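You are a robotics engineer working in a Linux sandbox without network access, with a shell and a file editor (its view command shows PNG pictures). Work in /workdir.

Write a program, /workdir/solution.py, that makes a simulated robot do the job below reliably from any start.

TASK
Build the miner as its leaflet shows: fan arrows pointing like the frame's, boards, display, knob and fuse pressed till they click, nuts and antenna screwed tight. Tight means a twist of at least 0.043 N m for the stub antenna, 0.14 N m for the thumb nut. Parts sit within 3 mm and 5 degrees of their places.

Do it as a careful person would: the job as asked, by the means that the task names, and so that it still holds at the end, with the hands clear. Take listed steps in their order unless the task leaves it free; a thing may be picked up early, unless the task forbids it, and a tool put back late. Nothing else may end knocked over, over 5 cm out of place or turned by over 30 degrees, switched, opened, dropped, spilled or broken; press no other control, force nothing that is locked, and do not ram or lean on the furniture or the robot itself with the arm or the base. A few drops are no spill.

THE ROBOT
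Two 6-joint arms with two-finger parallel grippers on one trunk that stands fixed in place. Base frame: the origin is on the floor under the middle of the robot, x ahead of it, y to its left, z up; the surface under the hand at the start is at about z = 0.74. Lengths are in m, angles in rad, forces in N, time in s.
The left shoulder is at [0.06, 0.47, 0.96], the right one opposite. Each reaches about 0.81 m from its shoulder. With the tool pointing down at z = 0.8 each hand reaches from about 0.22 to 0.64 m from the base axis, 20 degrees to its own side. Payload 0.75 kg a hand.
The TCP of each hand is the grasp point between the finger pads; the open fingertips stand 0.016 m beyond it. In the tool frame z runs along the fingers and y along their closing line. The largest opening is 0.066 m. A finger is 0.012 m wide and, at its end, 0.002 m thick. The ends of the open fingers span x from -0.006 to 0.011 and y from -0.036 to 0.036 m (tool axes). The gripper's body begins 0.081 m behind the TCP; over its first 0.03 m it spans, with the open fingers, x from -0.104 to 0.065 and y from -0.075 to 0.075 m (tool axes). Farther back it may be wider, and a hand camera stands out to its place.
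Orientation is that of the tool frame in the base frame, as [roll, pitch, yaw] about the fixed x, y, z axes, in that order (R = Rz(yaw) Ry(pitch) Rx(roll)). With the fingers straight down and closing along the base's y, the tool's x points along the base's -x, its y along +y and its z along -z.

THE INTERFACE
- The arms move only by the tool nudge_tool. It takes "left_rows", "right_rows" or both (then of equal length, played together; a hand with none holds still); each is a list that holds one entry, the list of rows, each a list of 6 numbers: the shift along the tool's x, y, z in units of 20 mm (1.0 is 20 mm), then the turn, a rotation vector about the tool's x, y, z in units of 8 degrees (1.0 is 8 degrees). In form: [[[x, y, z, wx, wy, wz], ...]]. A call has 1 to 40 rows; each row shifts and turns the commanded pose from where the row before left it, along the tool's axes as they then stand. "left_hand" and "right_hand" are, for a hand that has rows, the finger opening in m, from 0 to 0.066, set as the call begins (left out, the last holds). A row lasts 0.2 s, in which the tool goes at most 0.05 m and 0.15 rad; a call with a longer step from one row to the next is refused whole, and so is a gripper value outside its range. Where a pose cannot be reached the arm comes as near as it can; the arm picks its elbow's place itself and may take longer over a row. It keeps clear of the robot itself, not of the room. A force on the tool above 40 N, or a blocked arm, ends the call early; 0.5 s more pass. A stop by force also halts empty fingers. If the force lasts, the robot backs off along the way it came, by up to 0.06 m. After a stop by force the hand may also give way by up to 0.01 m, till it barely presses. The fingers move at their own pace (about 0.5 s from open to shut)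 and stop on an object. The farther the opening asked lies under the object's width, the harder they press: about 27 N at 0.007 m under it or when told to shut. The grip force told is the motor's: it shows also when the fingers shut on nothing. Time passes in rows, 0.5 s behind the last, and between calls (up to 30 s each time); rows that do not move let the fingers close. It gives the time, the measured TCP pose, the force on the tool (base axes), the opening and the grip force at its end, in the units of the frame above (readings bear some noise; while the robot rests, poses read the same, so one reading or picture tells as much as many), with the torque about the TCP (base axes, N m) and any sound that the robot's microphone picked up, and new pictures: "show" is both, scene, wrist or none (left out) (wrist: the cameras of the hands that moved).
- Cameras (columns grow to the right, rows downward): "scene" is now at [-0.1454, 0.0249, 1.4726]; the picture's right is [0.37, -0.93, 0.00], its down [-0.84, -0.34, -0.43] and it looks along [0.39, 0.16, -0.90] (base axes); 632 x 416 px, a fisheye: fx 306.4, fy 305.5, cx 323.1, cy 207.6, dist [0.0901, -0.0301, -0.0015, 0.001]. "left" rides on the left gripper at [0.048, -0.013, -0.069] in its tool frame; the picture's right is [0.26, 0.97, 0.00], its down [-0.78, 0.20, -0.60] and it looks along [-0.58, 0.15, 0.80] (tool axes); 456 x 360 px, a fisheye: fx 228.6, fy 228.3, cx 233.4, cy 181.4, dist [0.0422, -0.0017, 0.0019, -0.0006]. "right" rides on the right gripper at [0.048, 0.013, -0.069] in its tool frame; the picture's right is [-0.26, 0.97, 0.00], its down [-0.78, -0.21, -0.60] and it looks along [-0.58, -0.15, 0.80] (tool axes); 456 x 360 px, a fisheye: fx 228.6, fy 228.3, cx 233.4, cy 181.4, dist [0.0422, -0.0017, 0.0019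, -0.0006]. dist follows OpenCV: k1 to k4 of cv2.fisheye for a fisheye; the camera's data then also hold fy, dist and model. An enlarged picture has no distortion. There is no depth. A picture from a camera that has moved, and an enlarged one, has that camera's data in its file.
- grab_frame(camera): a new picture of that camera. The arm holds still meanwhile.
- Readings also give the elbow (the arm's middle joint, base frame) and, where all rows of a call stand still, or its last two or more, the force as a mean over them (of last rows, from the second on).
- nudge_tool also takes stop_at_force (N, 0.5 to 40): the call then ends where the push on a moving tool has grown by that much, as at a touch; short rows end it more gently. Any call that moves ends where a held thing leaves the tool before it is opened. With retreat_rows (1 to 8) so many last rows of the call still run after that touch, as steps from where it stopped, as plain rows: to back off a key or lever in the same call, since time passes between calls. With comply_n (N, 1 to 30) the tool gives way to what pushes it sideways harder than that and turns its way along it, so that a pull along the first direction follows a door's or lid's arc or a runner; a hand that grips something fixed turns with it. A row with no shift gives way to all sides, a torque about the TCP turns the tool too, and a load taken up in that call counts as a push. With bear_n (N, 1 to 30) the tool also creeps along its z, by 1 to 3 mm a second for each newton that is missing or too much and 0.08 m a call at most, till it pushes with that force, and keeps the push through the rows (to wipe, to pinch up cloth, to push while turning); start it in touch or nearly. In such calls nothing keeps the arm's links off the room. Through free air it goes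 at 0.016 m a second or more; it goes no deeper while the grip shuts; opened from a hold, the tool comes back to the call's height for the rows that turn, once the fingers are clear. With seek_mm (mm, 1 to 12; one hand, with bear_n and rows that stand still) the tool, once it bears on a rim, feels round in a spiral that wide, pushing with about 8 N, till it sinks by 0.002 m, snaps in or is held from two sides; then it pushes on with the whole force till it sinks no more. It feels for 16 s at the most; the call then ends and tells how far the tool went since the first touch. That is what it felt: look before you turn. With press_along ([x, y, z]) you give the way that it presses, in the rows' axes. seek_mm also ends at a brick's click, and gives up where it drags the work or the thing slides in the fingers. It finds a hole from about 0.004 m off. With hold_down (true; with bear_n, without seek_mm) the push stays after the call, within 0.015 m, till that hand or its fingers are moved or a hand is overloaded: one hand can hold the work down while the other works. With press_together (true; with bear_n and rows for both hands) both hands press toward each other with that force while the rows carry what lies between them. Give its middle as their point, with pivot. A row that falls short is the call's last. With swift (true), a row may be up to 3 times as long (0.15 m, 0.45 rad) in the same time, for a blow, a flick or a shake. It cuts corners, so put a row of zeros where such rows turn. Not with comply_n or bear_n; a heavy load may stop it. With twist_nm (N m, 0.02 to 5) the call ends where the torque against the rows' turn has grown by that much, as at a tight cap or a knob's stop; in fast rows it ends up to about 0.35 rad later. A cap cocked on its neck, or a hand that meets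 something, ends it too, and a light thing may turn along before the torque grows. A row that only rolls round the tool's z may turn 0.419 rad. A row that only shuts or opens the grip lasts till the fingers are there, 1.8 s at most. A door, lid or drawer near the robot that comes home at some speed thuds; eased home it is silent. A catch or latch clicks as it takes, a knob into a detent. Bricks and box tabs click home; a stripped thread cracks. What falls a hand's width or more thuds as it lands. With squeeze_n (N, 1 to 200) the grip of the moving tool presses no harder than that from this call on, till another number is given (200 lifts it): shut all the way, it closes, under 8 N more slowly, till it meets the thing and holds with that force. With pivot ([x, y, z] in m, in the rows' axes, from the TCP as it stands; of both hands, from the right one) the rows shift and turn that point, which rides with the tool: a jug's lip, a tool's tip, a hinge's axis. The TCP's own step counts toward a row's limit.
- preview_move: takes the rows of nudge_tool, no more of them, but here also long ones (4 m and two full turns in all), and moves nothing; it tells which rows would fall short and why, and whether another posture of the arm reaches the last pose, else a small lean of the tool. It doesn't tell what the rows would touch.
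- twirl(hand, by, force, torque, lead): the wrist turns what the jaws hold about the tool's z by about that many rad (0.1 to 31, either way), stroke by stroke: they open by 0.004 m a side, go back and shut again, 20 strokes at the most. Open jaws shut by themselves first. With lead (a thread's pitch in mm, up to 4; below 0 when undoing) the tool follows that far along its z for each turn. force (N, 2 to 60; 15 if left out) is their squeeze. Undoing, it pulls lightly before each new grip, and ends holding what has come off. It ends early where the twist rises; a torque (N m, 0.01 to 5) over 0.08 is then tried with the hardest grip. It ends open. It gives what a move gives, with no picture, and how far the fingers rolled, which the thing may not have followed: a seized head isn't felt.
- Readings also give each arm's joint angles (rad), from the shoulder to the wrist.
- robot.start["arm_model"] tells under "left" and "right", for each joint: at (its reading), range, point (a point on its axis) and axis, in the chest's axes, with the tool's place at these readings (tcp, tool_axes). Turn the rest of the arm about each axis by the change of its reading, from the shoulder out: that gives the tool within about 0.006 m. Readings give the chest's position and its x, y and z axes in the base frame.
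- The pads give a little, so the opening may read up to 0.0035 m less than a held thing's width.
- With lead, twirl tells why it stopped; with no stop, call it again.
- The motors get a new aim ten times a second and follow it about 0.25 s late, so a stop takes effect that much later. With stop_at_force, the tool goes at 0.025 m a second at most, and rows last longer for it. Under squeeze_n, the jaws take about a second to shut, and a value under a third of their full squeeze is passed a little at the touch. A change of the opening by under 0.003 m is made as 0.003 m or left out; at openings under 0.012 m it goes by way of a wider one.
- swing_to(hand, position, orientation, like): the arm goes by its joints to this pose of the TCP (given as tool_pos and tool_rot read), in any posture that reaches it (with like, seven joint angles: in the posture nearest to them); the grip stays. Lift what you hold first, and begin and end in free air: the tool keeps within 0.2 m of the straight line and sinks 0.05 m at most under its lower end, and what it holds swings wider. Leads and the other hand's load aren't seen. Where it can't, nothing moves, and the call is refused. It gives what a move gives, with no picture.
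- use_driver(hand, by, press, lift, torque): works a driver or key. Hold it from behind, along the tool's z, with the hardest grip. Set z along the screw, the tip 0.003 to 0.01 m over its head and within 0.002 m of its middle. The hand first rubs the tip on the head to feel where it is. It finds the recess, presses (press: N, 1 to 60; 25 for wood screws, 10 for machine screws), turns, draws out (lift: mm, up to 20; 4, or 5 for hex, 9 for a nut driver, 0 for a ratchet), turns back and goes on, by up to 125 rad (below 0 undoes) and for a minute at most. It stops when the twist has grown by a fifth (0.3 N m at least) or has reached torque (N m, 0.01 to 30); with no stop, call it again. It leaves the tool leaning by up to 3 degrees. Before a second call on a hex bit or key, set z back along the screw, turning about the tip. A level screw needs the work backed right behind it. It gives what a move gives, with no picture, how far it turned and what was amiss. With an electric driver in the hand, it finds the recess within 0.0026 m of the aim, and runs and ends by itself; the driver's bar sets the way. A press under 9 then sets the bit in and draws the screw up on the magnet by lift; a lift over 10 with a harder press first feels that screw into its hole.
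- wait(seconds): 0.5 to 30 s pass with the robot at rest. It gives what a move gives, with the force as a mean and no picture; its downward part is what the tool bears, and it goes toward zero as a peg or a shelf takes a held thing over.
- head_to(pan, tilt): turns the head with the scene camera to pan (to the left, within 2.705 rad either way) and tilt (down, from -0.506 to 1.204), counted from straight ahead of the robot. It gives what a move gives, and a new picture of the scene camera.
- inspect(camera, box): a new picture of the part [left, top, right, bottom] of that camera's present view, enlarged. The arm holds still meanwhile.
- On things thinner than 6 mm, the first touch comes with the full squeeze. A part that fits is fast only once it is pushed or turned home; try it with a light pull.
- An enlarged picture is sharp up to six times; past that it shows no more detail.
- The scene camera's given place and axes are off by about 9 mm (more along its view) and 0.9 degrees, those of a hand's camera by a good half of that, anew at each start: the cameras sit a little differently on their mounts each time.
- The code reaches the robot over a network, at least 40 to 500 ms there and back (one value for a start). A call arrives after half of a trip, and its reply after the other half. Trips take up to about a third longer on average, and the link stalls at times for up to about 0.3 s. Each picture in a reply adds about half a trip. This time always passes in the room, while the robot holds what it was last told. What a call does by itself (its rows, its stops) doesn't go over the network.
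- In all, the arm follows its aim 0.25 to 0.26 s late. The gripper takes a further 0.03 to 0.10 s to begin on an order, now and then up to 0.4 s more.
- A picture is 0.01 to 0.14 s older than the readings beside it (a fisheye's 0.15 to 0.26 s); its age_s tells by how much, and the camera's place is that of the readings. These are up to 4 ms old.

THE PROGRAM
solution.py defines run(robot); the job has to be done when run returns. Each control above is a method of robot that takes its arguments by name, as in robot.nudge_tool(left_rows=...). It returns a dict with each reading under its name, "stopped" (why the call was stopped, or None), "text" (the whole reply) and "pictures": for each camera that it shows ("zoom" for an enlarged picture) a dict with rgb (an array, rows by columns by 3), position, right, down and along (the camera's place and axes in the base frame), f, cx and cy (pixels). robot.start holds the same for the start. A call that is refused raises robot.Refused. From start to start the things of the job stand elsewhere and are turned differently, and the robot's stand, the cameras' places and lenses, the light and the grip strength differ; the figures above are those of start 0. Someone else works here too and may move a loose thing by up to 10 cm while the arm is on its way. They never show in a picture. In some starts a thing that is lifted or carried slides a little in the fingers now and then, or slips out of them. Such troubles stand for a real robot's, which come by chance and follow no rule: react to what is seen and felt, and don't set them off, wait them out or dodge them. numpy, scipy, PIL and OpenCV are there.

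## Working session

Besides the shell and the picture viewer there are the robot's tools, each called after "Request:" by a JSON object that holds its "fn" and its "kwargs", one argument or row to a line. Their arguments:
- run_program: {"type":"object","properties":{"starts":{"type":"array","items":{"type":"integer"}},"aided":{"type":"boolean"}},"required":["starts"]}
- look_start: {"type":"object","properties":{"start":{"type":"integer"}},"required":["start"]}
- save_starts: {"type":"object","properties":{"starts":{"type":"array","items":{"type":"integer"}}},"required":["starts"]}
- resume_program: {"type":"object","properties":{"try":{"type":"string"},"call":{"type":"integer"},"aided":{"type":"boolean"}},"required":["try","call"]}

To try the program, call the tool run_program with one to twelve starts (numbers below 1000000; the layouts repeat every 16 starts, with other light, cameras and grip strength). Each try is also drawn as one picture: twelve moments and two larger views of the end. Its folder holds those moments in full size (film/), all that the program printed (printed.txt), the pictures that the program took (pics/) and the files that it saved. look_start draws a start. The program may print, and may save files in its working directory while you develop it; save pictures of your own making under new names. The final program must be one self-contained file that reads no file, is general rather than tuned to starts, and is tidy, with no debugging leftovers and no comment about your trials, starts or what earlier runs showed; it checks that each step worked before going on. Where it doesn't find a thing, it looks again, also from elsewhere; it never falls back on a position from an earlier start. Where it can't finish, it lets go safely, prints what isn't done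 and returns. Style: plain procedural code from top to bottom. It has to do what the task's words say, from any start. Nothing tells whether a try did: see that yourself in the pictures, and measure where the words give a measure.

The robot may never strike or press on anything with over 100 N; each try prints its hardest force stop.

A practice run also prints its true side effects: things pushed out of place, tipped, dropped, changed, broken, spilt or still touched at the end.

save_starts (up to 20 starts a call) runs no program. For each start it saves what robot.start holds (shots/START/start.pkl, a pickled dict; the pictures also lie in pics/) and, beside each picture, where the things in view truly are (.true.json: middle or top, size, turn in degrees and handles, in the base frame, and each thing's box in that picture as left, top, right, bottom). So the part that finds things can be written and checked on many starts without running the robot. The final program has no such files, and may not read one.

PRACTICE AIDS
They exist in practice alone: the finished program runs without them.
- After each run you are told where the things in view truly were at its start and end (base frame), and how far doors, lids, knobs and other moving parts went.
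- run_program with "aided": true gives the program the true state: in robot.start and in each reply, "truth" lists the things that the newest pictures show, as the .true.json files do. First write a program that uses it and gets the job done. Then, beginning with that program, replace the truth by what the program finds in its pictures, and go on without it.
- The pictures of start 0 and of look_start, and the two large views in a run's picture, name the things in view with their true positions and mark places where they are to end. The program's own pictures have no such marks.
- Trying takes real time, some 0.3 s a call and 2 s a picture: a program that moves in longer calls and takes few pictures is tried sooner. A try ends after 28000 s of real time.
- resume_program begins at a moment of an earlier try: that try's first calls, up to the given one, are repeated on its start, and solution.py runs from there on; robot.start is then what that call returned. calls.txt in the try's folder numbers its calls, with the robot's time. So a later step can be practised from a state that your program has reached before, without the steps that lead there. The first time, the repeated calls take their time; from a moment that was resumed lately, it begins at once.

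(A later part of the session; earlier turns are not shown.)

```bash
cd /workdir; cat src/80_job.py; cat dev/t_inj2.py
```

```text
# ---------------------------------------------------------------- the job

COVERS = ("deck", "control board")


def carry_out(job, plan):
    if np.isinf(plan.cost):
        raise Trouble("no hand can take the part where it has to go")
    log('PLAN', plan.action.__name__, plan.thing.name, plan.arm.name, {k: v for k, v in vars(plan).items() if k in ('grasp', 'next_grasp', 'room')}, 'cost', round(plan.cost, 1), plan.thing.T[:2, 3], [getattr(plan, k)[:3, 3] for k in ('spot', 'meeting') if hasattr(plan, k)])  #D
    job.surveyed = False
    if plan.thing.state == "loose" and plan.action not in (shove, screw_on):
        pick(job, plan)
    plan.action(job, plan)


def lying_on(job, thing):
    above = apply(thing.T, thing.kind.dots) + np.arange(2, 30, 3)[:, None, None] * MM * UP
    return [t for name in COVERS for t in loose(job, name)
            if t is not thing and thing.name != "deck" and distances(above, [(t.model, t.T)]).min() < 1 * MM]


def hindrances(job, name):
    """The loose parts that may hide or hem in the parts of this sort, the likeliest first."""
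    if not loose(job, name):
        return [t for cover_name in COVERS for t in loose(job, cover_name) if on_table(t.kind, t.T) is t.T]
    dots = np.vstack([apply(t.T, t.kind.dots) for t in loose(job, name)])
    movable = [t for t in job.things if t.state == "loose" and t.name != name and t.kind and t.kind.rests]
    gaps = [distances(dots, [(t.model, t.T)]).min() for t in movable]
    beside = [movable[i] for i in np.argsort(gaps) if gaps[i] < 45 * MM]
    return [t for part in loose(job, name) for t in lying_on(job, part)] + beside


def moves(job, name, free):
    """The moves that may bring one of the `free` parts of a sort nearer to its place, the most useful first."""
    for thing in [t for t in free if t.tumbled]:
        yield best_plan(job, [thing])
        yield aside_plan(job, thing, [(thing.model, thing.T)])
    orderly = [t for t in free if not t.tumbled]
    yield best_plan(job, orderly)
    for thing in hindrances(job, name) + orderly:
        yield aside_plan(job, thing, [(thing.model, thing.T)])
    yield cheapest(shove_plan(job, thing) for thing in free if not thing.rack and thing.kind.rests + thing.kind.falls)


def next_plan(job, name):
    """The next move toward fitting a part of this sort. Any move but the fitting itself needs a fresh survey of the table."""
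    for held in [arm.held for arm in job.arms if arm.held]:
        plan = best_plan(job, [held]) if held.name == name else NO_PLAN
        return aside_plan(job, held) if np.isinf(plan.cost) else plan
    if not loose(job, name) and job.surveyed:
        look_around(job, name)
    for thing in filter(on_its_thread, loose(job, name)):
        return direct_plan(job, thing)
    free = [t for t in loose(job, name) if t.rack is miner(job)[0]] or [t for t in loose(job, name) if not lying_on(job, t)]
    if not job.surveyed:
        plan = cheapest(direct_plan(job, thing) for thing in [t for t in free if t.tumbled] or free)
        if plan.cost <= FERRY_COST:
            return plan
        survey(job)
        return next_plan(job, name)
    for plan in moves(job, name, free):
        if np.isfinite(plan.cost):
            return plan
    for thing in free:
        lose(job, thing)
    job.lost += [name] * (not free)
    raise Trouble(("no hand can take the %s to its place" if free else "a %s is not to be found") % name)


def free_racks(job):
    """Draws a rack away from the robot's stand if the fingers could not get at all that is in it."""
    for rack in [t for t in racks(job) if len(racked(job, t)) > 1]:
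        parts = racked(job, rack)
        lacks = STAND.high[0] + 37 * MM - min(t.T[0, 3] for t in parts)
        if lacks > 0:
            shifts = min(lacks + 6 * MM, 32 * MM) * np.array([(1, y, 0) for y in (0, 0.5, -0.5, 0.9, -0.9)])
            room = footprint_room(table_map(obstacles(job, [rack] + parts)[1:]), rack.model, shifted(rack.T, shifts))
            plan = easiest_pick(job, max(parts, key=lambda t: t.T[0, 3]))
            log('DRAW', rack.name, shifts[np.minimum(room, 10 * MM).argmax()] / MM, room / MM)  #D
            draw_rack(job, plan, shifts[np.minimum(room, 10 * MM).argmax()])


def find_frame(job):
    for held in [arm.held for arm in job.arms if arm.held]:
        carry_out(job, aside_plan(job, held))
    if not job.surveyed:
        survey(job)
    look_around(job, "frame")
    if lacking(job, "frame"):
        raise Trouble("the frame is not to be found")
    return loose(job, "frame")[0]


def get_ready(job):
    """Learns the errors of arms and cameras, and then takes stock of the table."""
    for arm in sorted(job.arms, key=lambda a: -a.side * tool(a)[1, 3]):
        glide(job, arm, PARKED)
    frame = find_frame(job)
    for arm in job.arms:
        sight_fingers(job, arm)
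    learn_errors(job, frame, 9)
    job.things = [frame]
    survey(job)
    for name in RACKED:
        look_around(job, name)
    stage(job, 'ready')  #D


def set_up_frame(job):
    """Brings the frame to where both hands reach it, first clearing that place."""
    frame = find_frame(job)
    free_racks(job)
    place, done = work_place(job, frame), []
    for thing in [t for part in place.first for t in lying_on(job, part) + [part]]:
        if not any(thing is t for t in done):
            carry_out(job, aside_plan(job, thing, [(MINER, place.T)]))
            done.append(thing)
    if place.new:
        carry_out(job, ferry_plan(job, frame, place.T[None], lambda spots, scene: np.zeros(1)))
    if norm((frame.T - landmark(job, job.mark))[:3, 3]) > 20 * MM:
        learn_errors(job, frame, 4)
    frame.state = "fitted"
    stage(job, 'frame')  #D


def fit_all(job, k):
    for _ in range(16):
        if not free_seats(job, k):
            return
        carry_out(job, next_plan(job, k.name))
        stage(job, k.name.replace(' ', ''))  #D
    raise Stuck("no hand can take the %s to its place" % k.name)


def get_clear(job):
    """Takes the hands up from whatever they are at, opening those that pinch something without carrying it."""
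    for arm in job.arms:
        if not arm.held and arm.squeeze > 5 and arm.opening > 0.35:
            set_fingers(job, arm, arm.opening + 10, rows=3)
        lift_clear(job, arm, 0)


def persevere(job, step, *arguments):
    """Does a step of the job. After each mishap it gets clear, takes a fresh look at the table and goes on from there."""
    for attempt in range(12):
        try:
            if attempt:
                get_clear(job)
                survey(job)
            return step(job, *arguments)
        except Trouble as trouble:
            job.trouble = str(trouble)
            log('TROUBLE', trouble); stage(job, 'trouble')  #D
    raise Stuck(job.trouble)


def withdraw(job):
    """Sets down what the hands hold and parks them. If there is no way to do that, they just open."""
    try:
        get_clear(job)
        for held in [arm.held for arm in job.arms if arm.held]:
            carry_out(job, aside_plan(job, held))
        park(job)
    except (Trouble, job.robot.Refused):
        for arm in job.arms:
            set_fingers(job, arm, arm.opening + 12)


def run(robot):
    job = new_job(robot)
    try:
        persevere(job, get_ready)
        persevere(job, set_up_frame)
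        for k in list(KINDS.values())[1:]:
            persevere(job, fit_all, k)
    except (Stuck, robot.Refused) as reason:
        print("Stopped:", reason)
        log('STUCK', reason)  #D
    withdraw(job)
    undone = ["%s (%d)" % (k.name, len(free_seats(job, k))) for k in KINDS.values() if free_seats(job, k)]
    print("Not fitted: " + ", ".join(undone) if undone else "The miner is built.")

START = int(os.getcwd().split('start')[-1])
INJ = Record(rng=np.random.default_rng(START + 1000 * int(os.getcwd().split('/')[-1][:3])), arm=None, done=[], lifts=Counter())
NAMES = ['fan guard', 'hash board']
WHICH = {'fan guard': int(INJ.rng.integers(1, 3)), 'hash board': int(INJ.rng.integers(1, 4))}
_play, _shut_on = play, shut_on
def shut_on(job, arm, k, g, T, way):
    _shut_on(job, arm, k, g, T, way); INJ.arm = None
    if not fitted(job, 'frame'): return
    INJ.lifts[k.name] += 1
    if k.name not in INJ.done and INJ.lifts[k.name] == WHICH.get(k.name):
        INJ.count, INJ.arm = int(INJ.rng.integers(6, 16)), arm
def play(job, arm, aims, rest=1, opening=None, **options):
    if arm is INJ.arm and arm.held and len(aims):
        if len(aims) > INJ.count + 1:
            n, INJ.arm = INJ.count, None; INJ.done.append(arm.held.name)
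            _play(job, arm, aims[:n + 1], rest=0)
            _play(job, arm, aims[n + 1:n + 2], rest=2, opening=arm.width + 6)
            log('INJECT', arm.held.name, (tool(arm) @ arm.grip)[:3, 3].round(3).tolist(), 'from', arm.held.T[:3, 3])
            reply = _play(job, arm, [], rest=4, opening=0); lose_aim(arm)
            return reply
        INJ.count = max(INJ.count - len(aims), 0)
    return _play(job, arm, aims, rest, opening, **options)

def fit_some(job, k):
    for _ in range(12):
        if len(fitted(job, k.name)) >= (len(k.seats) if k.name == 'fan guard' else WHICH[k.name]): return
        carry_out(job, next_plan(job, k.name)); stage(job, k.name.replace(' ', ''))
    raise Stuck('loops')

def run(robot):
    job = new_job(robot)
    persevere(job, get_ready)
    persevere(job, set_up_frame)
    for name in NAMES:
        for attempt in range(6):
            try:
                if attempt: get_clear(job); survey(job)
                fit_some(job, KINDS[name]); break
            except Trouble as trouble:
                log('TROUBLE', trouble); stage(job, 'trouble')
            except Stuck as reason:
                log('STUCK', reason); break
        else:
            log('STUCK', name)
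        withdraw(job); job.lost = []
    print(INJ.done, WHICH, [len(fitted(job, n)) for n in NAMES])
run = guarded(run)
```

```bash
cd /workdir; cat src/52_kinds.py; grep -n -i "HASH\|BOARD" -A6 src/30_models.py | head -60; cat src/67_fallen.py
```

```text
# ---------------------------------------------------------------- how each part is held and where it belongs

LEANS = (0, -10, 10, -20, 20, -30, 30, -38, 38, -46, 46)


def grasps(width, x, y, z, closings, leans=LEANS, ahead=0.0, lying=pose(), fine=True):
    """Grasps with the fingertips over (x, y) and their lowest corner at the height z of a part at the pose `lying`.

    Those that are not `fine` serve only to move it on the table."""
    return [(inv(lying) @ at(x, y, z + 5 * abs(np.sin(lean * DEG)), pointing_down(yaw * DEG, lean * DEG))
             @ at(ahead) @ inv(FINGERTIPS), width, fine) for yaw in closings for lean in leans]


def kind(name, m, holds, turns=1, base=None, seats=(), depth=0, pins=((0, 0, 0),), drop=0, rests=(pose(),), falls=(),
         blocks=(), push=0, twist=0, run=0, pitch=0.8, looks=None):
    """A sort of part, which looks the same after each of `turns` even turns and is set down at the poses `rests`.

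    It goes to the `seats` on its `base`, where its `pins` enter `depth` millimetres higher up. There it is let go
    `drop` millimetres short, or it needs a push or a twist. If it falls, it may come to lie at the poses `falls`;
    it is then taken by one of its `blocks`, which are boxes with the axes along which the fingers can shut on them."""
    poses, widths, fine = map(np.array, zip(*holds))
    return Record(name=name, model=m, looks=looks or m, size=norm(m.high - m.low) / MM, dots=dotted(m, 6), grasps=poses,
                  widths=widths, fine=fine, extra=2.0 * ~fine, off_table={}, base=base, seats=np.array(seats),
                  turns=at(R=rz(np.arange(turns) * 2 * np.pi / turns)), depth=depth, pins=np.array(pins) * MM, drop=drop,
                  rests=rests, falls=falls, blocks=blocks, push=push, twist=twist, run=run, pitch=pitch)


def on_side(y, z, angle=90):
    return at(0, y, z, rx(angle * DEG))


def on_end(x, z, angle=-90):
    return at(x, 0, z, ry(angle * DEG))


ALONG_X, ALONG_Y = (90, -90), (0, 180)
FUSE_FLAT, DISPLAY_AT_REST, BAR_OVER = on_side(12.5, 2.5), on_side(0, -2.1, 21.3), on_side(0, 8, 180)
FAN_ROLLS = [at(z=30, R=rx(a * DEG)) @ at(z=-30) for a in (0, 90, -90, 180)]
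KINDS = {k.name: k for k in (
    kind("frame", FRAME, grasps(7.6, 0, 0, 9, ALONG_Y, LEANS[:5])),
    kind("fan", FAN, grasps(20, 0, 0, 45, ALONG_X), 1, "frame", [at(a * 66.55, 0, 14) for a in BOTH], 70,
         ((0, -30, 0), (0, 30, 0)), drop=1, falls=(on_end(30, 10), on_end(-30, 10, 90), *FAN_ROLLS[1:]),
         blocks=[("x", -10, 10, -28, 28, 0, 60), ("y", -10, 10, -30, 30, 3, 57), ("z", -10, 10, -27, 27, 0, 60)]),
    kind("fan guard", GUARD, grasps(2.5, 0, 0, 59, (0,), LEANS[:7]), 2, "frame",
         [at(a * 80.7, 0, 14, rz(90 * DEG)) for a in BOTH], 70, ((-32, 0, 0), (32, 0, 0)), drop=4, rests=(), looks=GRILLE,
         falls=(on_side(34.5, 1.25),), blocks=[("xy", -32.5, 32.5, -1.25, 1.25, 0, 69)]),
    kind("hash board", BOARD, grasps(1.7, -11, 0, 51, ALONG_Y, LEANS[:5]), 1, "frame",
         [at(0, y, 10.5) for y in (0, 22, -22)], 36.4, ((-51, 0, 7), (51, 0, 7)), rests=(), push=34, looks=FINNED_BOARD,
         falls=(on_side(35.2, 10.9), on_side(-35.2, 1.9, -88)),
         blocks=[("yz", -51.5, 51.5, -0.85, 0.85, 7, 63.4), ("y", -44, 44, -10.9, 1.4, 10, 47.6),
                 ("z", -44, 44, -10.9, -0.85, 10, 47.6), *(("xy", x - 5, x + 5, -3.5, 3.5, 56.6, 64.3) for x in (-30, 30))]),
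    kind("bus bar", BAR, grasps(12, 0, 0, 1.5, (0,)) + grasps(60, 0, 0, 1.5, (90,), fine=False), 2, "frame",
         [at(a * 30, 0, 74.8, rz(90 * DEG)) for a in BOTH], 7.7, ((-22, 0, 0), (22, 0, 0)),
         falls=(on_side(4, 6),), blocks=[("xyz", -30, 30, -6, 6, 0, 8)]),
    kind("side panel", PANEL, grasps(3.2, 0, 0, 63, (0,), LEANS[:9]), 2, "frame", [at(0, a * 39.5, 6.2) for a in BOTH], 77.8,
         ((-60, 0, 0), (60, 0, 0)), drop=2, rests=(), blocks=[("y", -60, 60, -1.6, 1.6, 0, 77)]),
    kind("deck", DECK, grasps(7.6, 0, 30, 14, ALONG_Y), 1, "frame", [at(0, 0, 84)], 8.4, ((-70, -38, 0), (70, 38, 0)),
         blocks=[("y", -33.8, 33.8, 26.2, 33.8, 20, 27.9), ("z", -85, 85, -45, 45, 0, 2)]),
    kind("thumb nut", NUT, grasps(19.8, 0, 0, 5.5, (0,), ahead=1.5), 18, "deck", [at(a * 70, a * 38, 2) for a in BOTH], 6.4,
         twist=0.14, run=36, falls=(on_end(8, 9.9), on_side(0, 13, 180)),
         blocks=[("y", -0.5, 0.5, -9.9, 9.9, 4, 13), ("z", -4, 4, -4, 4, 0, 13)]),
    kind("control board", CONTROL, grasps(6, -10, 6, 2.6, ALONG_Y, LEANS[:7]) + grasps(16.4, -10, 6, 2.6, ALONG_X, fine=False)
         + grasps(6, -10, 6, 2.6, ALONG_Y, LEANS[7:], fine=False), 1, "deck", [at(-6, -16, 8.4)], 4.1,
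         ((-28, 16, 0), (28, -16, 0)), push=30, blocks=[("yz", -32, 32, -20, 20, 0, 1.6)]),
    kind("display", DISPLAY, grasps(36, 0, 3, 4.5, ALONG_X)
         + grasps(20, 0, -2.8, 1.5, ALONG_Y, lying=DISPLAY_AT_REST, fine=False),
         1, "control board", [at(-10, 0, 3.2)], 5.6, ((-6, 6, 0), (6, 6, 0)), rests=(DISPLAY_AT_REST,), push=30,
         falls=(on_side(0, 12, 180),), blocks=[("xyz", -18, 18, -10, 10, 6, 12)]),
    kind("knob", KNOB, grasps(15.8, 0, 0, 3, (0,), ahead=1), 18, "control board", [at(20, 2, 8)], 9.1, push=30,
         falls=(on_end(7, 7.9), on_side(0, 13.6, 180)),
         blocks=[("y", -0.5, 0.5, -7.9, 7.9, 0, 13.3), ("z", -5, 5, -5, 5, 0, 13.6)]),
    kind("antenna", ANTENNA, grasps(12.6, 0, 0, 11, (0,), ahead=1.5), 18, "deck", [at(-64, 24, 5)], 5.3, twist=0.043, run=18,
         falls=(on_end(20, 6.4),), blocks=[("y", -0.5, 0.5, -6.3, 6.3, 2, 32)]),
    kind("fuse", FUSE, grasps(5, 0, 0, 10.5, (0,), LEANS[:5]) + grasps(19.1, 0, 0, 10.5, (90,), LEANS[:5])
         + grasps(19.1, 0, -0.5, 0.9, ALONG_X, lying=FUSE_FLAT) + grasps(18.7, 0, 3, 0.7, ALONG_Y, lying=FUSE_FLAT, fine=False),
         2, "deck", [at(59, -22, 5.5)], 6.5, ((-7, 0, 0), (7, 0, 0)), rests=(FUSE_FLAT,), push=30,
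         blocks=[("xy", -9.55, 9.55, -2.5, 2.5, 6.4, 18.7)]))}

75:def board_model():
76-    solids = [box(NAVY, -51.5, 51.5, -0.85, 0.85, 7, 63.4), box(NAVY, -33, 5, -0.85, 0.85, 0, 7),
77-              box(SILVER, -44.25, 44.25, -10.9, -0.85, 10, 47.6)]
78-    for a in BOTH:
79-        solids += [box(GOLD, a * 25, a * 35, -3.5, 3.5, 56.6, 64.3),
80-                   lathe(GOLD, a * 30, 0, [(64.3, 1.9), (70.1, 1.9), (72, 0.75)])]
81-        solids += [box(DARK, a * x - 4, a * x + 4, 0.85, 1.8, z - 4, z + 4) for x in (11, 33) for z in (17.1, 37.4)]
--
85:BOARD = board_model()
86:FINNED_BOARD = model(BOARD.solids + [box(GREY, -44.25, 44.25, -10.93, -10.87, 10, 47.6)])
87-BAR = model([prism(COPPER, rounded(30, 6, 1.5), 0, 8)] + [spot(DARK, x, 0, z, 2.4) for x in (-22, 0, 22) for z in (0, 8)])
88:BOARD_HOLES = ((-28, 16), (6, 16), (-28, -16), (28, -16))
89-
90-
91-def fuse_socket(colour, x, y, z0, z1):
92-    return socket(colour, x, y, z0, z1, (11.6, 4.6), (8.1, 1.1), 0.6)
93-
94-
--
105:    for x, y in BOARD_HOLES:
106-        solids += [lathe(GOLD, x - 6, y - 16, [(2, 3), (8, 3)]), lathe(GOLD, x - 6, y - 16, [(8, 1.4), (11.3, 1.4), (12.5, 0.4)])]
107-    return model(solids + fuse_socket(BLACK, 59, -22, 2, 12))
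108-
109-
110-DECK = deck_model()
111-NUT = model([lathe(GOLD, 0, 0, [(0, 5), (4, 5)]), lathe(GOLD, 0, 0, [(4, 9.9), (13, 9.9)], n=24),
--
115:                + [spot(GREY, x, y, 1.6, 1.7) for x, y in BOARD_HOLES]
116-                + display_socket(BLACK, WHITE, -10, 6, 1.6, 8.6, ((-14, -13), (14, -13))))
117-DISPLAY = model([box(GOLD, -6.1, 6.1, 5.4, 6.6, 0, 6), box(SEA, -18, 18, -10, 10, 6, 7.2),
118-                 box(BLUE, -17, 17, -9, 9, 7.2, 12), box(DARK, -15, 15, -7.7, 3.1, 11.97, 12.03)])
119-KNOB = model([lathe(BLACK, 0, 0, [(0, 7.9), (13.3, 7.9)], n=24), lathe(SILVER, 0, 0, [(13.3, 6.5), (13.6, 6.5)], n=24)])
120-ANTENNA = model([lathe(BRASS, 0, 0, [(0, 6.4), (8, 6.4)], n=16),
121-                 lathe(BLACK, 0, 0, [(8, 6.3), (26, 6.3), (53.7, 4.3), (56, 2.9)], n=16)])
--
136:BOARD_RACK = rack_model(59.4, 52, 28, [(y, 52.3, 1.2) for y in (-36, 0, 36)])
137-HOLDER = model([box(ORANGE, -30, 30, -50, 50, 0, 3)] + fuse_socket(ORANGE, 0, 30, 3, 12)
138-               + display_socket(ORANGE, ORANGE, 0, -34, 3, 11.3, ((-12, 13), (12, 13))))
139-
140-
141-def cradle_model(length, width):
142-    walls = [box(ORANGE, a * (length - 6), a * length, -width, width, 0, 12) for a in BOTH]

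# ---------------------------------------------------------------- finding a part that has fallen, however it lies

@lru_cache(None)
def orientations(turns):
    """The ways to lie, a sixteenth of a circle apart, of a thing that looks the same after each of so many even turns."""
    step = np.pi / 8
    ups = [ry(slope) @ rz(a) for slope in np.arange(9) * step
           for a in np.linspace(0, 2 * np.pi / turns, max(1, 4 * round(4 * np.sin(slope)) // turns), endpoint=False)]
    return np.array([rz(yaw) @ up for up in ups for yaw in np.arange(16) * step])


def lattice(low, high, step):
    return np.mgrid[low[1]:high[1]:step, low[0]:high[0]:step][::-1].transpose(1, 2, 0)


def resemblance(seen, expected):
    """How well colours in a balanced picture go with those of models, which are purer and know no shadows."""
    hue = 0.75 * chroma(expected) + 0.25 * chroma(MAT)
    off = norm(chroma(seen) - hue) / (0.06 + 0.25 * norm(hue - chroma(PALETTE["grey"])))
    light = np.log((seen.mean(-1) + 4) / (np.mean(expected, -1) + 4)) + 0.15
    return np.float32(1 / (1 + (off ** 2 + (light / 0.6) ** 2) ** 2 / 4))


def backdrop_at(shot, uv, known, place=None):
    """The colours at some pixels, how well the known things explain them, and whether they can tell about a thing at `place`."""
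    depth, colour, _ = cast(known, shot, uv.reshape(-1, 2))
    u, v = np.moveaxis(np.clip(uv, 0, shot.size - 1).astype(int), -1, 0)
    telling = (uv >= 0).all(-1) & (uv < shot.size).all(-1) & ~shot.backdrop[v, u] & ~shot.robot[v, u]
    if place is not None:
        telling &= depth.reshape(u.shape) > apply(inv(shot.T), place)[2] - 15 * MM
    seen, colour = shot.balanced[v, u], colour.reshape(*u.shape, 3)
    return Record(seen=seen, known=np.maximum(resemblance(seen, colour), resemblance(seen, 0.5 * colour)), telling=telling)


def gain(ground, colour):
    return (resemblance(ground.seen, colour) - ground.known) * ground.telling


def explained(shot, k, T, known):
    """How much of a picture a part at the pose T explains, as a share of its size squared."""
    uv = pixel_grid(shot, k.looks, T, 1500).astype(float)
    _, colour, owner = cast([(k.looks, T), *known], shot, uv)
    if not np.any(owner == 0):
        return 0.0
    share = gain(backdrop_at(shot, uv[owner == 0], known), colour[owner == 0]).sum() / len(uv)
    return share * np.prod(np.ptp(uv, axis=0)) * (grain(shot, T[:3, 3]) / k.size) ** 2


def odd_spots(shot, k, known, near):
    """The pixels about which most is unexplained that may be this part. Those count more that show the place `near`."""
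    step = min(k.size / 12, 3)
    uv = lattice((0, 0), shot.size, step / shot.grain)
    ground, places = backdrop_at(shot, uv, known), on_level(shot, uv.reshape(-1, 2), TABLE).reshape(*uv.shape[:2], 3)
    odd = np.max([gain(ground, 0.75 * colour) for colour in np.unique([s.colour for s in k.looks.solids], axis=0)], axis=0)
    odd = cv2.morphologyEx(odd.clip(0), cv2.MORPH_OPEN, np.ones((2, 2)))
    odd *= (places[..., 0] > 0.15) & (places[..., 0] < 0.8) & (np.abs(places[..., 1]) < 0.66)
    density = cv2.GaussianBlur(odd, (0, 0), k.size / step / 6)
    peaks = (density >= cv2.dilate(density, np.ones((int(k.size / step / 2) | 1,) * 2))) & (density > 0.04)
    worth = density[peaks] / (1 + (norm(places[peaks][:, :2] - near[:2]) / 0.15) ** 2)
    return uv[peaks][np.argsort(-worth)[:min(3, np.sum(worth > 0.3 * worth.max(initial=0)))]]


def lying_at(shot, k, uv, R, known):
    """The pose, turned by R, in which a part seen at a pixel just touches the table or the known things."""
    lowest = ((k.dots - k.model.middle) @ R[2]).min()
    middles = on_level(shot, np.tile(uv, (33, 1)), TABLE - lowest + np.arange(0, 130, 4) * MM)
    T = pose(middles, R) @ pose(-k.model.middle)
    return T[np.argmax(distances(carried(T, k.dots[::len(k.dots) // 60 + 1]), known).min(1) > -k.size * MM / 20)]


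def colour_matches(shot, k, uv, known, turns, across, reach):
    """How well a part's colours explain the picture in each of the turns, at the best pixel within `reach` steps of `uv`.

    The part's size is `across` steps."""
    place = on_level(shot, uv, TABLE + k.size * MM / 5)[0]
    step, half = k.size / across / grain(shot, place), across // 2 + 1.5
    ground = backdrop_at(shot, lattice(uv - (half + reach) * step, uv + (half + reach + 0.5) * step, step), known, place)
    own, gains, matches = lattice(uv - half * step, uv + (half + 0.5) * step, step), {}, []
    for R in turns:
        _, colour, owner = cast([(k.looks, pose(place, R) @ pose(-k.model.middle))], shot, own.reshape(-1, 2))
        code, score = np.where(owner == 0, np.c_[1.5 * np.log(colour.sum(1)), 6 * chroma(colour)].round() @ (1e4, 100, 1), 0), 0
        for n, first, count in zip(*np.unique(code, return_index=True, return_counts=True)):
            if n > 0:
                gains[n] = gains[n] if n in gains else gain(ground, colour[first])
                patch = np.float32(code == n).reshape(own.shape[:2])
                score = score + cv2.filter2D(gains[n], -1, patch, anchor=(0, 0))[:2 * reach + 1, :2 * reach + 1]
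        best = np.unravel_index(np.argmax(score), (2 * reach + 1,) * 2)
        matches.append(Record(score=np.max(score), uv=uv + step * (np.array(best[::-1]) - reach), R=R))
    return sorted(matches, key=lambda m: -m.score)


def rough_poses(shot, k, known, near):
    """The poses in which a part's colours explain the picture best."""
    matches = [m for uv in odd_spots(shot, k, known, near)
               for m in colour_matches(shot, k, uv, known, orientations(len(k.turns)), 28, 10)]
    matches, ways = sorted(matches, key=lambda m: -m.score)[:30], np.r_[np.zeros((1, 3)), np.eye(3), -np.eye(3)]
    for angle, count in ((11, 30), (8, 24), (5, 18)):
        finer = [colour_matches(shot, k, m.uv, known, [exp_rot(way * angle * DEG) @ m.R for way in ways], 44, 3)[0]
                 for m in matches[:count]]
        matches[:count] = sorted(finer, key=lambda m: -m.score)
    return [lying_at(shot, k, m.uv, m.R, known) for m in matches]


def pulled_in(shot, k, T, known, pixels_per_size, looseness=1.0):
    """The pose near T that fits the picture's edges, with a mark for the edges and the colours that it explains."""
    doubt = spread(k.size / 15, 8) * looseness ** 2
    for count in pixels_per_size:
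        found = snap(k.looks, T, coarse(shot, T[:3, 3], k.size / count), T, doubt, 4, known, count=250)
        T = found.T
    found.mark = max(found.score - 0.2, 0) * np.sqrt(found.extent / MM / k.size * max(explained(shot, k, T, known), 0))
    return found


def apart(k, A, B):
    """How far a part at one pose is from looking as it does at another."""
    corners = apply(A, k.model.outline)
    return norm(carried(B @ k.turns, k.model.outline) - corners).max(1).min()


def leaders(k, found, count):
    """The best of the found poses, without those that are nearly the same as a better one."""
    best = []
    for f in sorted(found, key=lambda f: -f.mark):
        if len(best) < count and all(apart(k, f.T, b.T) > k.size * MM / 10 for b in best):
            best.append(f)
    return best


def fallen_poses(shot, k, known, near):
    """The likeliest poses of a fallen part in a picture whose colours have been sorted, with their marks."""
    shot.robot = cover(shot, known[:3])
    found = [pulled_in(shot, k, T, known, (25, 35, 45)) for T in rough_poses(shot, k, known, near)]
    steps = np.random.default_rng(0).normal(size=(12, 6)) @ np.sqrt(spread(k.size / 40, 8))
    for _ in range(2):
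        for f in leaders(k, found, 3):
            nearby = [moved(f.T @ pose(k.model.middle), step) @ pose(-k.model.middle) for step in steps]
            found += [pulled_in(shot, k, T, known, (35, 35, 45)) for T in nearby]
    return leaders(k, [pulled_in(shot, k, f.T, known, (45, 90, 90, 180)) for f in leaders(k, found, 10)], 5)
```

```bash
cd /workdir; cat src/68_stock.py; cat dev/ev.sh; cat dev/sh.py
```

```text
# ---------------------------------------------------------------- keeping track of what lies where

def new_thing(name, T):
    k = KINDS.get(name)
    return Record(name=name, kind=k, model=(k or LOOKS[name]).model, T=on_table(k, T) if k else T, state="loose",
                  on_frame=pose(), rack=None, place=0, refits=0, tumbled=False)


DECK_TOP = TABLE + 86 * MM


def on_table(k, T, leaning=3 * DEG):
    """The pose in which a thing seen at T rests on the bare table or deck, or T itself if it lies on something else."""
    for rest, turned, level in product(k.rests + k.falls, k.turns[:2], (TABLE, DECK_TOP)):
        upright = T @ inv(rest @ turned)
        if tilt(upright) < leaning and abs(upright[2, 3] - level) < 4 * MM:
            return pose((*upright[:2, 3], level), rz(heading(upright))) @ rest @ turned
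    return T


def on_its_end(thing):
    """Whether a round thing stands on the table on one of its ends, so that it can be taken from any side."""
    return len(thing.kind.turns) > 2 and abs(thing.T[2, 2]) > 0.99 and thing.T[2, 3] < TABLE + 40 * MM


def loose(job, name):
    return [t for t in job.things if t.name == name and t.state == "loose"]


def fitted(job, name):
    return [t for t in job.things if t.name == name and t.state == "fitted"]


def racked(job, rack):
    """The parts that stand in a rack, or in the frame."""
    return [t for t in job.things if t.rack is rack]


def miner(job):
    return [t for frame in fitted(job, "frame") for t in [frame] + racked(job, frame)]


def lacking(job, name):
    """How many things of a sort have not been found."""
    return (LOOKS[name].count if name in LOOKS else len(KINDS[name].seats)) - sum(t.name == name for t in job.things)


def forget(job, thing):
    """Strikes a thing off the list. One that has tumbled will need a search for a part that may lie anyhow."""
    if any(t is thing for t in job.things):
        job.things, job.last_seen[thing.name] = [t for t in job.things if t is not thing], apply(thing.T, thing.model.middle)
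        job.lost += [thing.name] * thing.tumbled


def lose(job, thing):
    thing.tumbled = bool(thing.kind.blocks)
    forget(job, thing)


def in_view(job, shot, skip=()):
    return [(STAND, pose())] + shot.hands + known_things(job, skip)


def check_known(job, shot):
    """Follows the loose things that have shifted a little, and forgets those that have gone."""
    for thing in [t for t in job.things if t.state == "loose" and t.name in LOOKS and not t.rack and not t.tumbled]:
        look, known = LOOKS[thing.name], in_view(job, shot, [thing])
        found = judged(shot, look, slid(shot, look, thing.T, 12, known)[1], known)
        shift = norm(pixels(shot, apply(found.T, look.model.outline)) - pixels(shot, apply(thing.T, look.model.outline))).mean()
        if found.mark > look.enough and shift * shot.grain > 5 and look.sweep > 1:
            thing.T = new_thing(thing.name, found.T).T
        elif found.mark > look.enough and shift * shot.grain > 5:
            thing.T = pose((*found.T[:2, 3], thing.T[2, 3]), thing.T[:3, :3])
        elif found.mark < 0.6 * look.enough and likeness(shot, look.model, thing.T, known)[1] > 0.6:
            log('  gone', thing.name, found.mark)  #D
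            forget(job, thing)


def move_group(group, T):
    """Takes over a new pose of the first of some things that stand together on the table."""
    change = pose((*T[:2, 3], 0), rz(heading(T) - heading(group[0].T))) @ pose((*-group[0].T[:2, 3], 0))
    for thing in group:
        thing.T = change @ thing.T


def check_group(job, shot, group):
    """Follows things that stand together, as the miner's or a rack's do, if they have been pushed elsewhere."""
    origin, known = group[0].T, in_view(job, shot, group)
    whole = model([s for t in group for s in placed(t.model, inv(origin) @ t.T)])
    look = looks_of("", whole, "", 0, 0, (0, 0, 0), 120, enough=0.42)
    found = judged(shot, look, slid(shot, look, origin, 12, known)[1], known)
    if found.mark < look.enough:
        found = max(found, best_pose(shot, look, pixels(shot, origin[:3, 3]), known), key=lambda f: f.mark)
    log('  group', group[0].name, mmdeg(gap(origin, found.T)), found.mark)  #D
    if found.mark > 0.3 and norm(apply(found.T, look.model.outline) - apply(origin, look.model.outline)).max() > 6 * MM:
        move_group(group, found.T)
        job.doubt = 10


def racks(job):
    return [t for t in job.things if t.state == "fixed"]


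def niches(job, k):
    """The empty places in the racks and in the miner that a part of this sort can drop into, each with its rack."""
    places = [(rack.T @ T, rack) for rack in racks(job) for name, T in RACKED[rack.name][1] if name == k.name]
    places += [(raised(base.T @ seat, 3 * bool(k.push or k.twist)), miner(job)[0])
               for base in fitted(job, k.base) for seat in k.seats]
    return [(T, rack) for T, rack in places if all(norm((t.T - T)[:3, 3]) > 8 * MM for t in job.things if t.name == k.name)]


def check_niches(job, shot, k):
    for T, rack in niches(job, k):
        found = fit(k.model, T, spread(2, 1.5), shot, 5, in_view(job, shot))
        log('   niche', k.name, mmdeg(gap(T, found.T)), round(found.score, 2), found.count)  #D
        if lacking(job, k.name) and found.score > 0.45 and found.count > 60 and norm((found.T - T)[:3, 3]) < 6 * MM:
            job.things.append(new_thing(k.name, T))
            job.things[-1].rack = rack


def add_missing(job, shot):
    """Adds the things that a picture shows standing as they should, except for those that are known to have fallen."""
    for k in KINDS.values():
        if not k.rests and lacking(job, k.name) and k.name not in job.lost:
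            check_niches(job, shot, k)
    for name, look in LOOKS.items():
        if not lacking(job, name) or name in job.lost:
            continue
        for T in search(shot, look, in_view(job, shot), lacking(job, name)):
            job.things.append(new_thing(name, T))
            if name in RACKED:
                unpack(job, job.things[-1])


def unpack(job, rack):
    """Takes a rack apart into itself and the parts that stand in it."""
    rack.model, parts = RACKED[rack.name]
    rack.T, rack.state = pose((*rack.T[:2, 3], TABLE), rz(heading(rack.T))), "fixed"
    for name, T in parts:
        job.things.append(new_thing(name, rack.T @ T))
        job.things[-1].rack = rack


def walls(outline, leaflet):
    """Tall boxes behind those sides of an outline that face the robot. The leaflet leans back; stacked cartons may jut out."""
    boxes = []
    for a, b in zip(outline, np.roll(outline, -1, axis=0)):
        length, along = norm(b - a) / MM, unit(b - a)
        if length > 30 and along[1] < -0.6:
            boxes.append((model([box(WHITE, 0, length, 0 if leaflet else -8, 120, 0, 280)]),
                          pose((*a, TABLE), rz(np.arctan2(along[1], along[0])) @ rx(-18 * DEG * leaflet))))
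    return boxes


def map_the_rest(job, shot):
    """Puts boxes round whatever else stands on the mat, and notes the places that the picture does not make clear."""
    places = np.moveaxis(np.mgrid[0.2:0.84:0.004, -0.66:0.66:0.004, TABLE:TABLE + 0.5][..., 0], 0, -1)
    uv = pixels(shot, places).astype(np.float32)
    mat, red, hidden = (cv2.remap(mask.astype(np.uint8), uv, None, cv2.INTER_NEAREST)
                        for mask in (shot.shades == 0, shot.shades == SHADES.index("red"), cover(shot, in_view(job, shot))))
    table = cv2.fillConvexPoly(np.zeros_like(mat), cv2.convexHull(cv2.findNonZero(cv2.erode(mat, np.ones((5, 5))))), 1)
    strange = cv2.morphologyEx(table & ~mat & ~hidden & 1, cv2.MORPH_OPEN, np.ones((3, 3)))
    job.scenery, job.strange = [], []
    for contour in cv2.findContours(strange, cv2.RETR_EXTERNAL, cv2.CHAIN_APPROX_SIMPLE)[0]:
        points = places[contour[:, 0, 1], contour[:, 0, 0], :2].astype(np.float32)
        if points[:, 0].max() > 0.78:
            leaflet = cv2.mean(red, cv2.drawContours(np.zeros_like(red), [contour], 0, 1, -1))[0] < 0.1
            job.scenery += walls(cv2.approxPolyDP(cv2.convexHull(points), 0.008, True)[:, 0], leaflet)
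        else:
            (x, y), (length, width), angle = cv2.minAreaRect(points / np.float32(MM))
            block = model([box(WHITE, -length / 2, length / 2, -width / 2, width / 2, 0, 12)])
            job.scenery.append((block, at(x, y, TABLE / MM, rz(angle * DEG))))
            job.strange.append((x * MM, y * MM, TABLE))
    blind = raised(pose(places[::5, ::5][(table & hidden)[::5, ::5] > 0]), 8)[:, :3, 3]
    job.blind = blind[(distances(blind, obstacles(job)) > 8 * MM) & (np.abs(blind[:, 0] - 0.5) < 0.25)]


def survey(job):
    """Parks the arms and brings the list of things up to date by the head's camera."""
    park(job)
    shot = sort_colours(panorama(job))
    groups = [[rack] + racked(job, rack) for rack in racks(job)]
    for group in filter(None, groups + [miner(job)]):
        check_group(job, shot, group)
    check_known(job, shot)
    add_missing(job, shot)
    map_the_rest(job, shot)
    log_survey(job, shot)  #D
    while job.lost:
        if lacking(job, job.lost[0]):
            find_fallen(job, KINDS[job.lost[0]], shot)
            map_the_rest(job, shot)
        del job.lost[0]
    for thing in [t for t in job.things if t.tumbled and t.state == "loose"]:
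        thing.kind = with_pinches(job, thing.name, thing.T, [] if on_its_end(thing) else obstacles(job, [thing]))
    job.surveyed = True


def look_around(job, name):
    """Looks with the hands' cameras where the head sees badly, till no thing of this sort is lacking."""
    likely = job.strange + [apply(T, KINDS[name].model.middle) for T, _ in (niches(job, KINDS[name]) if name in KINDS else ())]
    places = np.array([*np.repeat(np.reshape(likely, (-1, 3)), 20, axis=0), *job.blind])
    while len(places) and lacking(job, name):
        near = norm(places[:, None] - places) < 0.1
        near = near[near.sum(1).argmax()]
        points, places = np.unique(places[near], axis=0), places[~near]
        arm = job.arms[int(points[:, 1].mean() < 0)]
        watch(job, arm, points[::len(points) // 8 + 1], [other(job, arm).q], 70, (0.22, 0.27, 0.33))
        shot = shoot(job, arm.eye, points, 70)
        if shot:
            add_missing(job, sort_colours(shot))
            log_survey(job, shot)  #D


def shows_arrow(job, eye, fan, T):
    """Whether a camera sees the dark arrow on top of a fan that is taken to be at T; None if it cannot see that side."""
    side = np.moveaxis(np.mgrid[-6:7, -9:10, 60:61], 0, -1)[:, :, 0] * MM
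    facing = unit(eye_pose(eye)[:3, 3] - apply(T, side[6, 9])) @ T[:3, 2] > 0.25
    shot = shoot(job, eye, apply(T, FAN.outline)) if facing else None
    if shot is None:
        return None
    known = in_view(job, shot, [fan])
    T = fit(FAN, T, spread(3, 2), shot, 8, known).T
    uv = np.clip(pixels(shot, apply(T, side)), 0, shot.size - 1)
    if (cast([(FAN, T), *known], shot, uv.reshape(-1, 2))[2] != 0).mean() > 0.2:
        return None
    light = shot.rgb[uv[..., 1].astype(int), uv[..., 0].astype(int)].mean((0, 2))
    log('  arrow?', eye.name, T[:3, 2], light.round()); show('arrow', shot, [(FAN, T)])  #D
    return light[6:13].min() < 0.75 * min(light[:3].mean(), light[-3:].mean())


def find_arrow(job, fan):
    """Finds out on which of its four sides a fan that has tumbled has its arrow."""
    arm, unseen = job.arms[int(fan.T[1, 3] < 0)], []
    for T in sorted(fan.T @ FAN_ROLLS, key=lambda T: T[:3, 2] @ (1, 0, -2)):
        shown = shows_arrow(job, job.head, fan, T)
        if shown is None and T[2, 2] > -0.5:
            watch(job, arm, apply(T, np.array([(0, y, 56) for y in (-8, 0, 8)]) * MM), [other(job, arm).q], 40)
            shown = shows_arrow(job, arm.eye, fan, T)
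        if shown:
            unseen = [T]
            break
        unseen += [T] * (shown is None)
    fan.T = (unseen or [fan.T])[-1]


def cross_checked(job, arm, k, T, shots):
    """The pose near T on which a far and a near view of a part agree, with a mark for how well it explains both."""
    for slack in (min(k.size / 4, 12), 4):
        item = sought(k.looks, T, spread(slack / 2, 4), slack)
        locate(job, arm, shots, [item], known_things(job))
        T = item.T
    far, near = (pulled_in(shot, k, T, in_view(job, shot), (45, 90, 180), 0.3) for shot in shots)
    niche = next(((place, rack) for place, rack in niches(job, k) if apart(k, T, place) < 5 * MM), None)
    log('   rival', k.name, (apply(T, k.model.middle) / MM).round(), round(tilt(T) / DEG), np.round([far.mark, far.score, near.mark, near.score], 2), bool(niche))  #D
    sunk = max(TABLE - 2 * MM - apply(T, k.dots)[:, 2].min(), 0) / (4 * MM)
    credit = 0.15 * (bool(niche) or min(far.score, near.score) > 0.75)
    return Record(T=T, niche=niche, mark=(far.mark + near.mark + credit) * (near.score > 0.4) / (1 + sunk ** 2))


def add_fallen(job, k, found):
    T = found.T @ BAR_OVER if k.name == "bus bar" and found.T[2, 2] < 0 else found.T
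    if len(k.turns) > 2:
        T = T @ at(R=rz(np.arctan2(T[2, 1], T[2, 0])))
    thing = new_thing(k.name, on_table(k, T, max(3 * DEG, 3.5 / k.size)))
    thing.T, thing.rack = found.niche or (thing.T, None)
    thing.tumbled = not found.niche
    job.things.append(thing)
    log('  FOUND', k.name, (apply(thing.T, k.model.middle) / MM).round(), 'up', thing.T[2, :3], 'snapped', on_table(k, thing.T) is not thing.T, bool(found.niche), round(found.mark, 2))  #D
    if k.name == "fan" and thing.tumbled:
        find_arrow(job, thing)


def likely_poses(job, k, shot, near):
    """The poses that a picture suggests for a fallen part, which may well have landed as it stood."""
    known = in_view(job, shot)
    upright = search(shot, LOOKS[k.name], known, 1) if k.name in LOOKS else []
    return upright + [f.T for f in fallen_poses(shot, k, known, near) if f.mark > 0.08]


def find_fallen(job, k, overview):
    """Looks for a fallen part in the head's view, and then with a hand's camera where it seems to be or may be hidden."""
    near, job.searches = job.last_seen.get(k.name, np.array([0.4, 0, TABLE])), job.searches + 1
    rivals = likely_poses(job, k, overview, near)
    places = np.array([*(apply(T, k.model.middle) for T in rivals), (*near[:2], min(near[2], TABLE + 40 * MM)),
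                       *sorted([*job.strange, *job.blind], key=lambda place: norm(place - near))])
    for _ in range(6):
        arm = job.arms[int(places[0, 1] < 0)]
        watch(job, arm, places[:1], [other(job, arm).q], (80, 62, 45)[job.searches % 3], (0.2, 0.25, 0.31))
        shot = shoot(job, arm.eye, places[0], 50 + 0.6 * k.size)
        if shot:
            seen = likely_poses(job, k, sort_colours(shot), places[0]) + [T for T, _ in niches(job, k)]
            checked = [cross_checked(job, arm, k, T, (overview, shot)) for T in rivals + seen]
            best = max(checked, key=lambda f: f.mark, default=None)
            log_fallen(job, k, overview, shot, best)  #D
            if best and best.mark > 0.2:
                return add_fallen(job, k, best)
        places = places[norm(places - places[0]) > 50 * MM]
        if not len(places):
            return

#!/bin/bash
# ev.sh RUN: one line of events per start
for d in /workdir/runs/$1*; do echo "== $(basename $d) L$(( ${d##*start} % 16 )) $(tail -1 $d/log.txt | cut -c1-6) fitted $(grep -c FITTED $d/log.txt) pokes $(grep -c poked $d/log.txt)"
grep -E "INJECT|FOUND|TROUBLE|ERROR|DRAW|REFUSED|gone|stopped|thud|crack|STUCK|HAND" $d/log.txt | sed -E 's/ +/ /g; s/; the commanded pose.*//; s/line [0-9]+, in //g' | cut -c1-${2:-190}; done
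"""sh.py RUN patterns cols height: montage of a run's overlays (kept under 1600 px wide)"""
import sys,glob,cv2,numpy as np
run=sorted(glob.glob(f'/workdir/runs/{sys.argv[1]}*'))[-1] if not sys.argv[1].startswith('/') else sys.argv[1]
fs=[f for p in sys.argv[2].split(',') for f in sorted(glob.glob(f'{run}/{p}*.jpg')+glob.glob(f'{run}/{p}*.png'))]
h=int(sys.argv[3]); rows=[[]]
for f in fs:
    im=cv2.imread(f); im=cv2.resize(im,(int(im.shape[1]*h/im.shape[0]),h),interpolation=cv2.INTER_AREA); cv2.putText(im,f.split('/')[-1][:-4],(3,14),0,0.45,(0,255,255),1)
    if sum(i.shape[1] for i in rows[-1])+im.shape[1]>1600 and rows[-1]: rows.append([])
    rows[-1].append(im)
rows=[np.hstack(r) for r in rows]; w=max(r.shape[1] for r in rows)
cv2.imwrite('/workdir/dev/m.jpg',np.vstack([np.pad(r,((0,0),(0,w-r.shape[1]),(0,0))) for r in rows]))
```

```bash
cd /workdir; cat runs/10[34]*/log.txt runs/09[67]*/log.txt | grep gripped | sed -E 's/^ *[0-9.]+ +//' | awk '{for(i=1;i<=NF;i++) if($i=="of"){name=""; for(j=2;j<i-1;j++) name=name" "$j; print name, $(i+1), $(i-1)}}' | sed -E 's/.*gripped//' | sort | awk '{k=""; for(i=1;i<NF;i++) k=k" "$i; v[k]=v[k]" "$NF} END{for(k in v) print k": "v[k]}' | cut -c1-220; python3 dev/sh.py 104_start22 'o054*,o055*,o056*,o057*' 380
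```

```text
 hash board 1.7:  0.6 0.6 0.6 0.6 0.6 0.6 0.6 0.6 0.6 0.7 0.7 0.7 0.7 0.7 0.7 0.7 0.7 0.7 0.7 0.7 0.7 0.7 0.7 0.7 0.7 0.7 0.7 0.7 0.7 0.7 0.7 0.7 0.7 0.7 0.7 0.7 0.7 0.7 0.7 0.7 0.7 0.7 0.7 0.7 0.7 0.7 0.7 0.7 0.7 0.7 0.
 fuse 19.1:  17.8 17.9 17.9 17.9 18.0 18.0 18.0 18.0 18.0 18.0 18.0 18.0 18.0 18.0 18.0 18.0 18.0 18.1 18.1 18.1 18.1 18.1 18.1 18.2 18.2 18.2 18.2 18.2 18.2 18.2 18.3
 frame 7.6:  6.8 6.9 6.9 6.9 7.0 7.0 7.0 7.0 7.0 7.0 7.0 7.0 7.0 7.0 7.0 7.0 7.0 7.0 7.0 7.0 7.1 7.1 7.2 7.2 7.2
 knob 15.8:  14.0 14.3 14.3 14.3 14.4 14.4 14.4 14.4 14.6 14.8 14.8 14.8 14.8 14.9 14.9 15.0 15.0 15.0 15.2
 hash board 37.6:  0.0 38.9 39.3
 fuse 18.7:  17.8 17.9 18.0
 deck 7.6:  7.2 7.2 7.2 7.3 7.3 7.3 7.3 7.3 7.3 7.3 7.3 7.3 7.3 7.3 7.3 7.3 7.3 7.4 7.4 7.4 7.4 7.4 7.4 7.6
 side panel 3.2:  1.7 1.8 1.8 1.8 1.8 1.8 1.8 1.8 1.8 1.8 1.8 1.8 1.8 1.8 1.8 1.9 1.9 1.9 1.9 1.9 1.9 1.9 1.9 1.9 1.9 1.9 2.0 2.0 2.0 2.0 2.1 2.1 2.3 2.3
 fan guard 2.5:  1.0 1.0 1.1 1.1 1.1 1.1 1.1 1.1 1.1 1.1 1.2 1.2 1.2 1.2 1.2 1.2 1.2 1.2 1.2 1.2 1.2 1.2 1.2 1.2 1.2 1.2 1.2 1.2 1.3 1.3 1.3 1.3 1.3 1.3 1.3 1.3 1.3 1.3 1.3 1.3 1.3 1.3 1.3 1.3 1.3 1.3 1.4 1.5 1.5 1.5 1.5
 bus bar 60:  59.5
 antenna 12.6:  11.3 11.3 11.4 11.4 11.4 11.4 11.4 11.5 11.5 11.5 11.5 11.5 11.5 11.5 11.5 11.5 11.5 11.6 11.8 11.8
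 thumb nut 19.8:  18.4 18.4 18.4 18.4 18.5 18.5 18.5 18.5 18.5 18.5 18.5 18.5 18.5 18.5 18.5 18.5 18.5 18.6 18.6 18.6 18.6 18.6 18.6 18.7 18.7 18.7 18.7 18.7 18.7 18.7 18.7 18.7 18.8 18.8 18.8 18.9 18.9 18.9 18.9 18.9 18
 hash board 10.0:  9.3 9.3
 display 20:  18.7 18.8
 fan 60.0:  58.8
 hash board 56.4:  0.0 0.0 58.0 58.1 58.1 58.1 58.2 58.2 58.3 58.3 58.5 58.5 58.5 58.6 58.6 58.7 59.1 59.2
 fuse 5.0:  4.1 4.2 4.2 4.2 4.2
 fan 20.0:  17.2
 fan 20:  16.2 16.3 16.3 16.3 16.3 16.4 16.4 16.4 16.4 16.4 16.5 16.5 16.5 16.5 16.6 16.6 16.6 16.6 16.6 16.6 16.6 16.6 16.6 16.6 16.7 16.7 16.7 16.8 16.8 16.8 16.8 16.9 16.9 16.9 16.9 17.0 17.1 17.3 17.4
 display 36:  34.5 34.7 34.7 34.8 34.8 34.8 34.8 34.8 34.9 34.9 34.9 34.9 34.9 34.9 35.0 35.0 35.1
 control board 6.0:  5.3 5.3 5.3 5.3 5.3 5.3 5.4 5.4 5.4 5.4 5.4 5.5 5.5 5.5 5.5 5.5 5.5 5.6 5.6 5.6 5.7
 bus bar 12:  10.7 10.7 10.8 10.8 10.8 10.8 10.8 10.8 10.9 10.9 10.9 10.9 10.9 10.9 10.9 10.9 10.9 10.9 10.9 10.9 10.9 10.9 10.9 10.9 10.9 10.9 10.9 10.9 10.9 11.0 11.0 11.0 11.0 11.0 11.0 11.1 11.1 11.1
```

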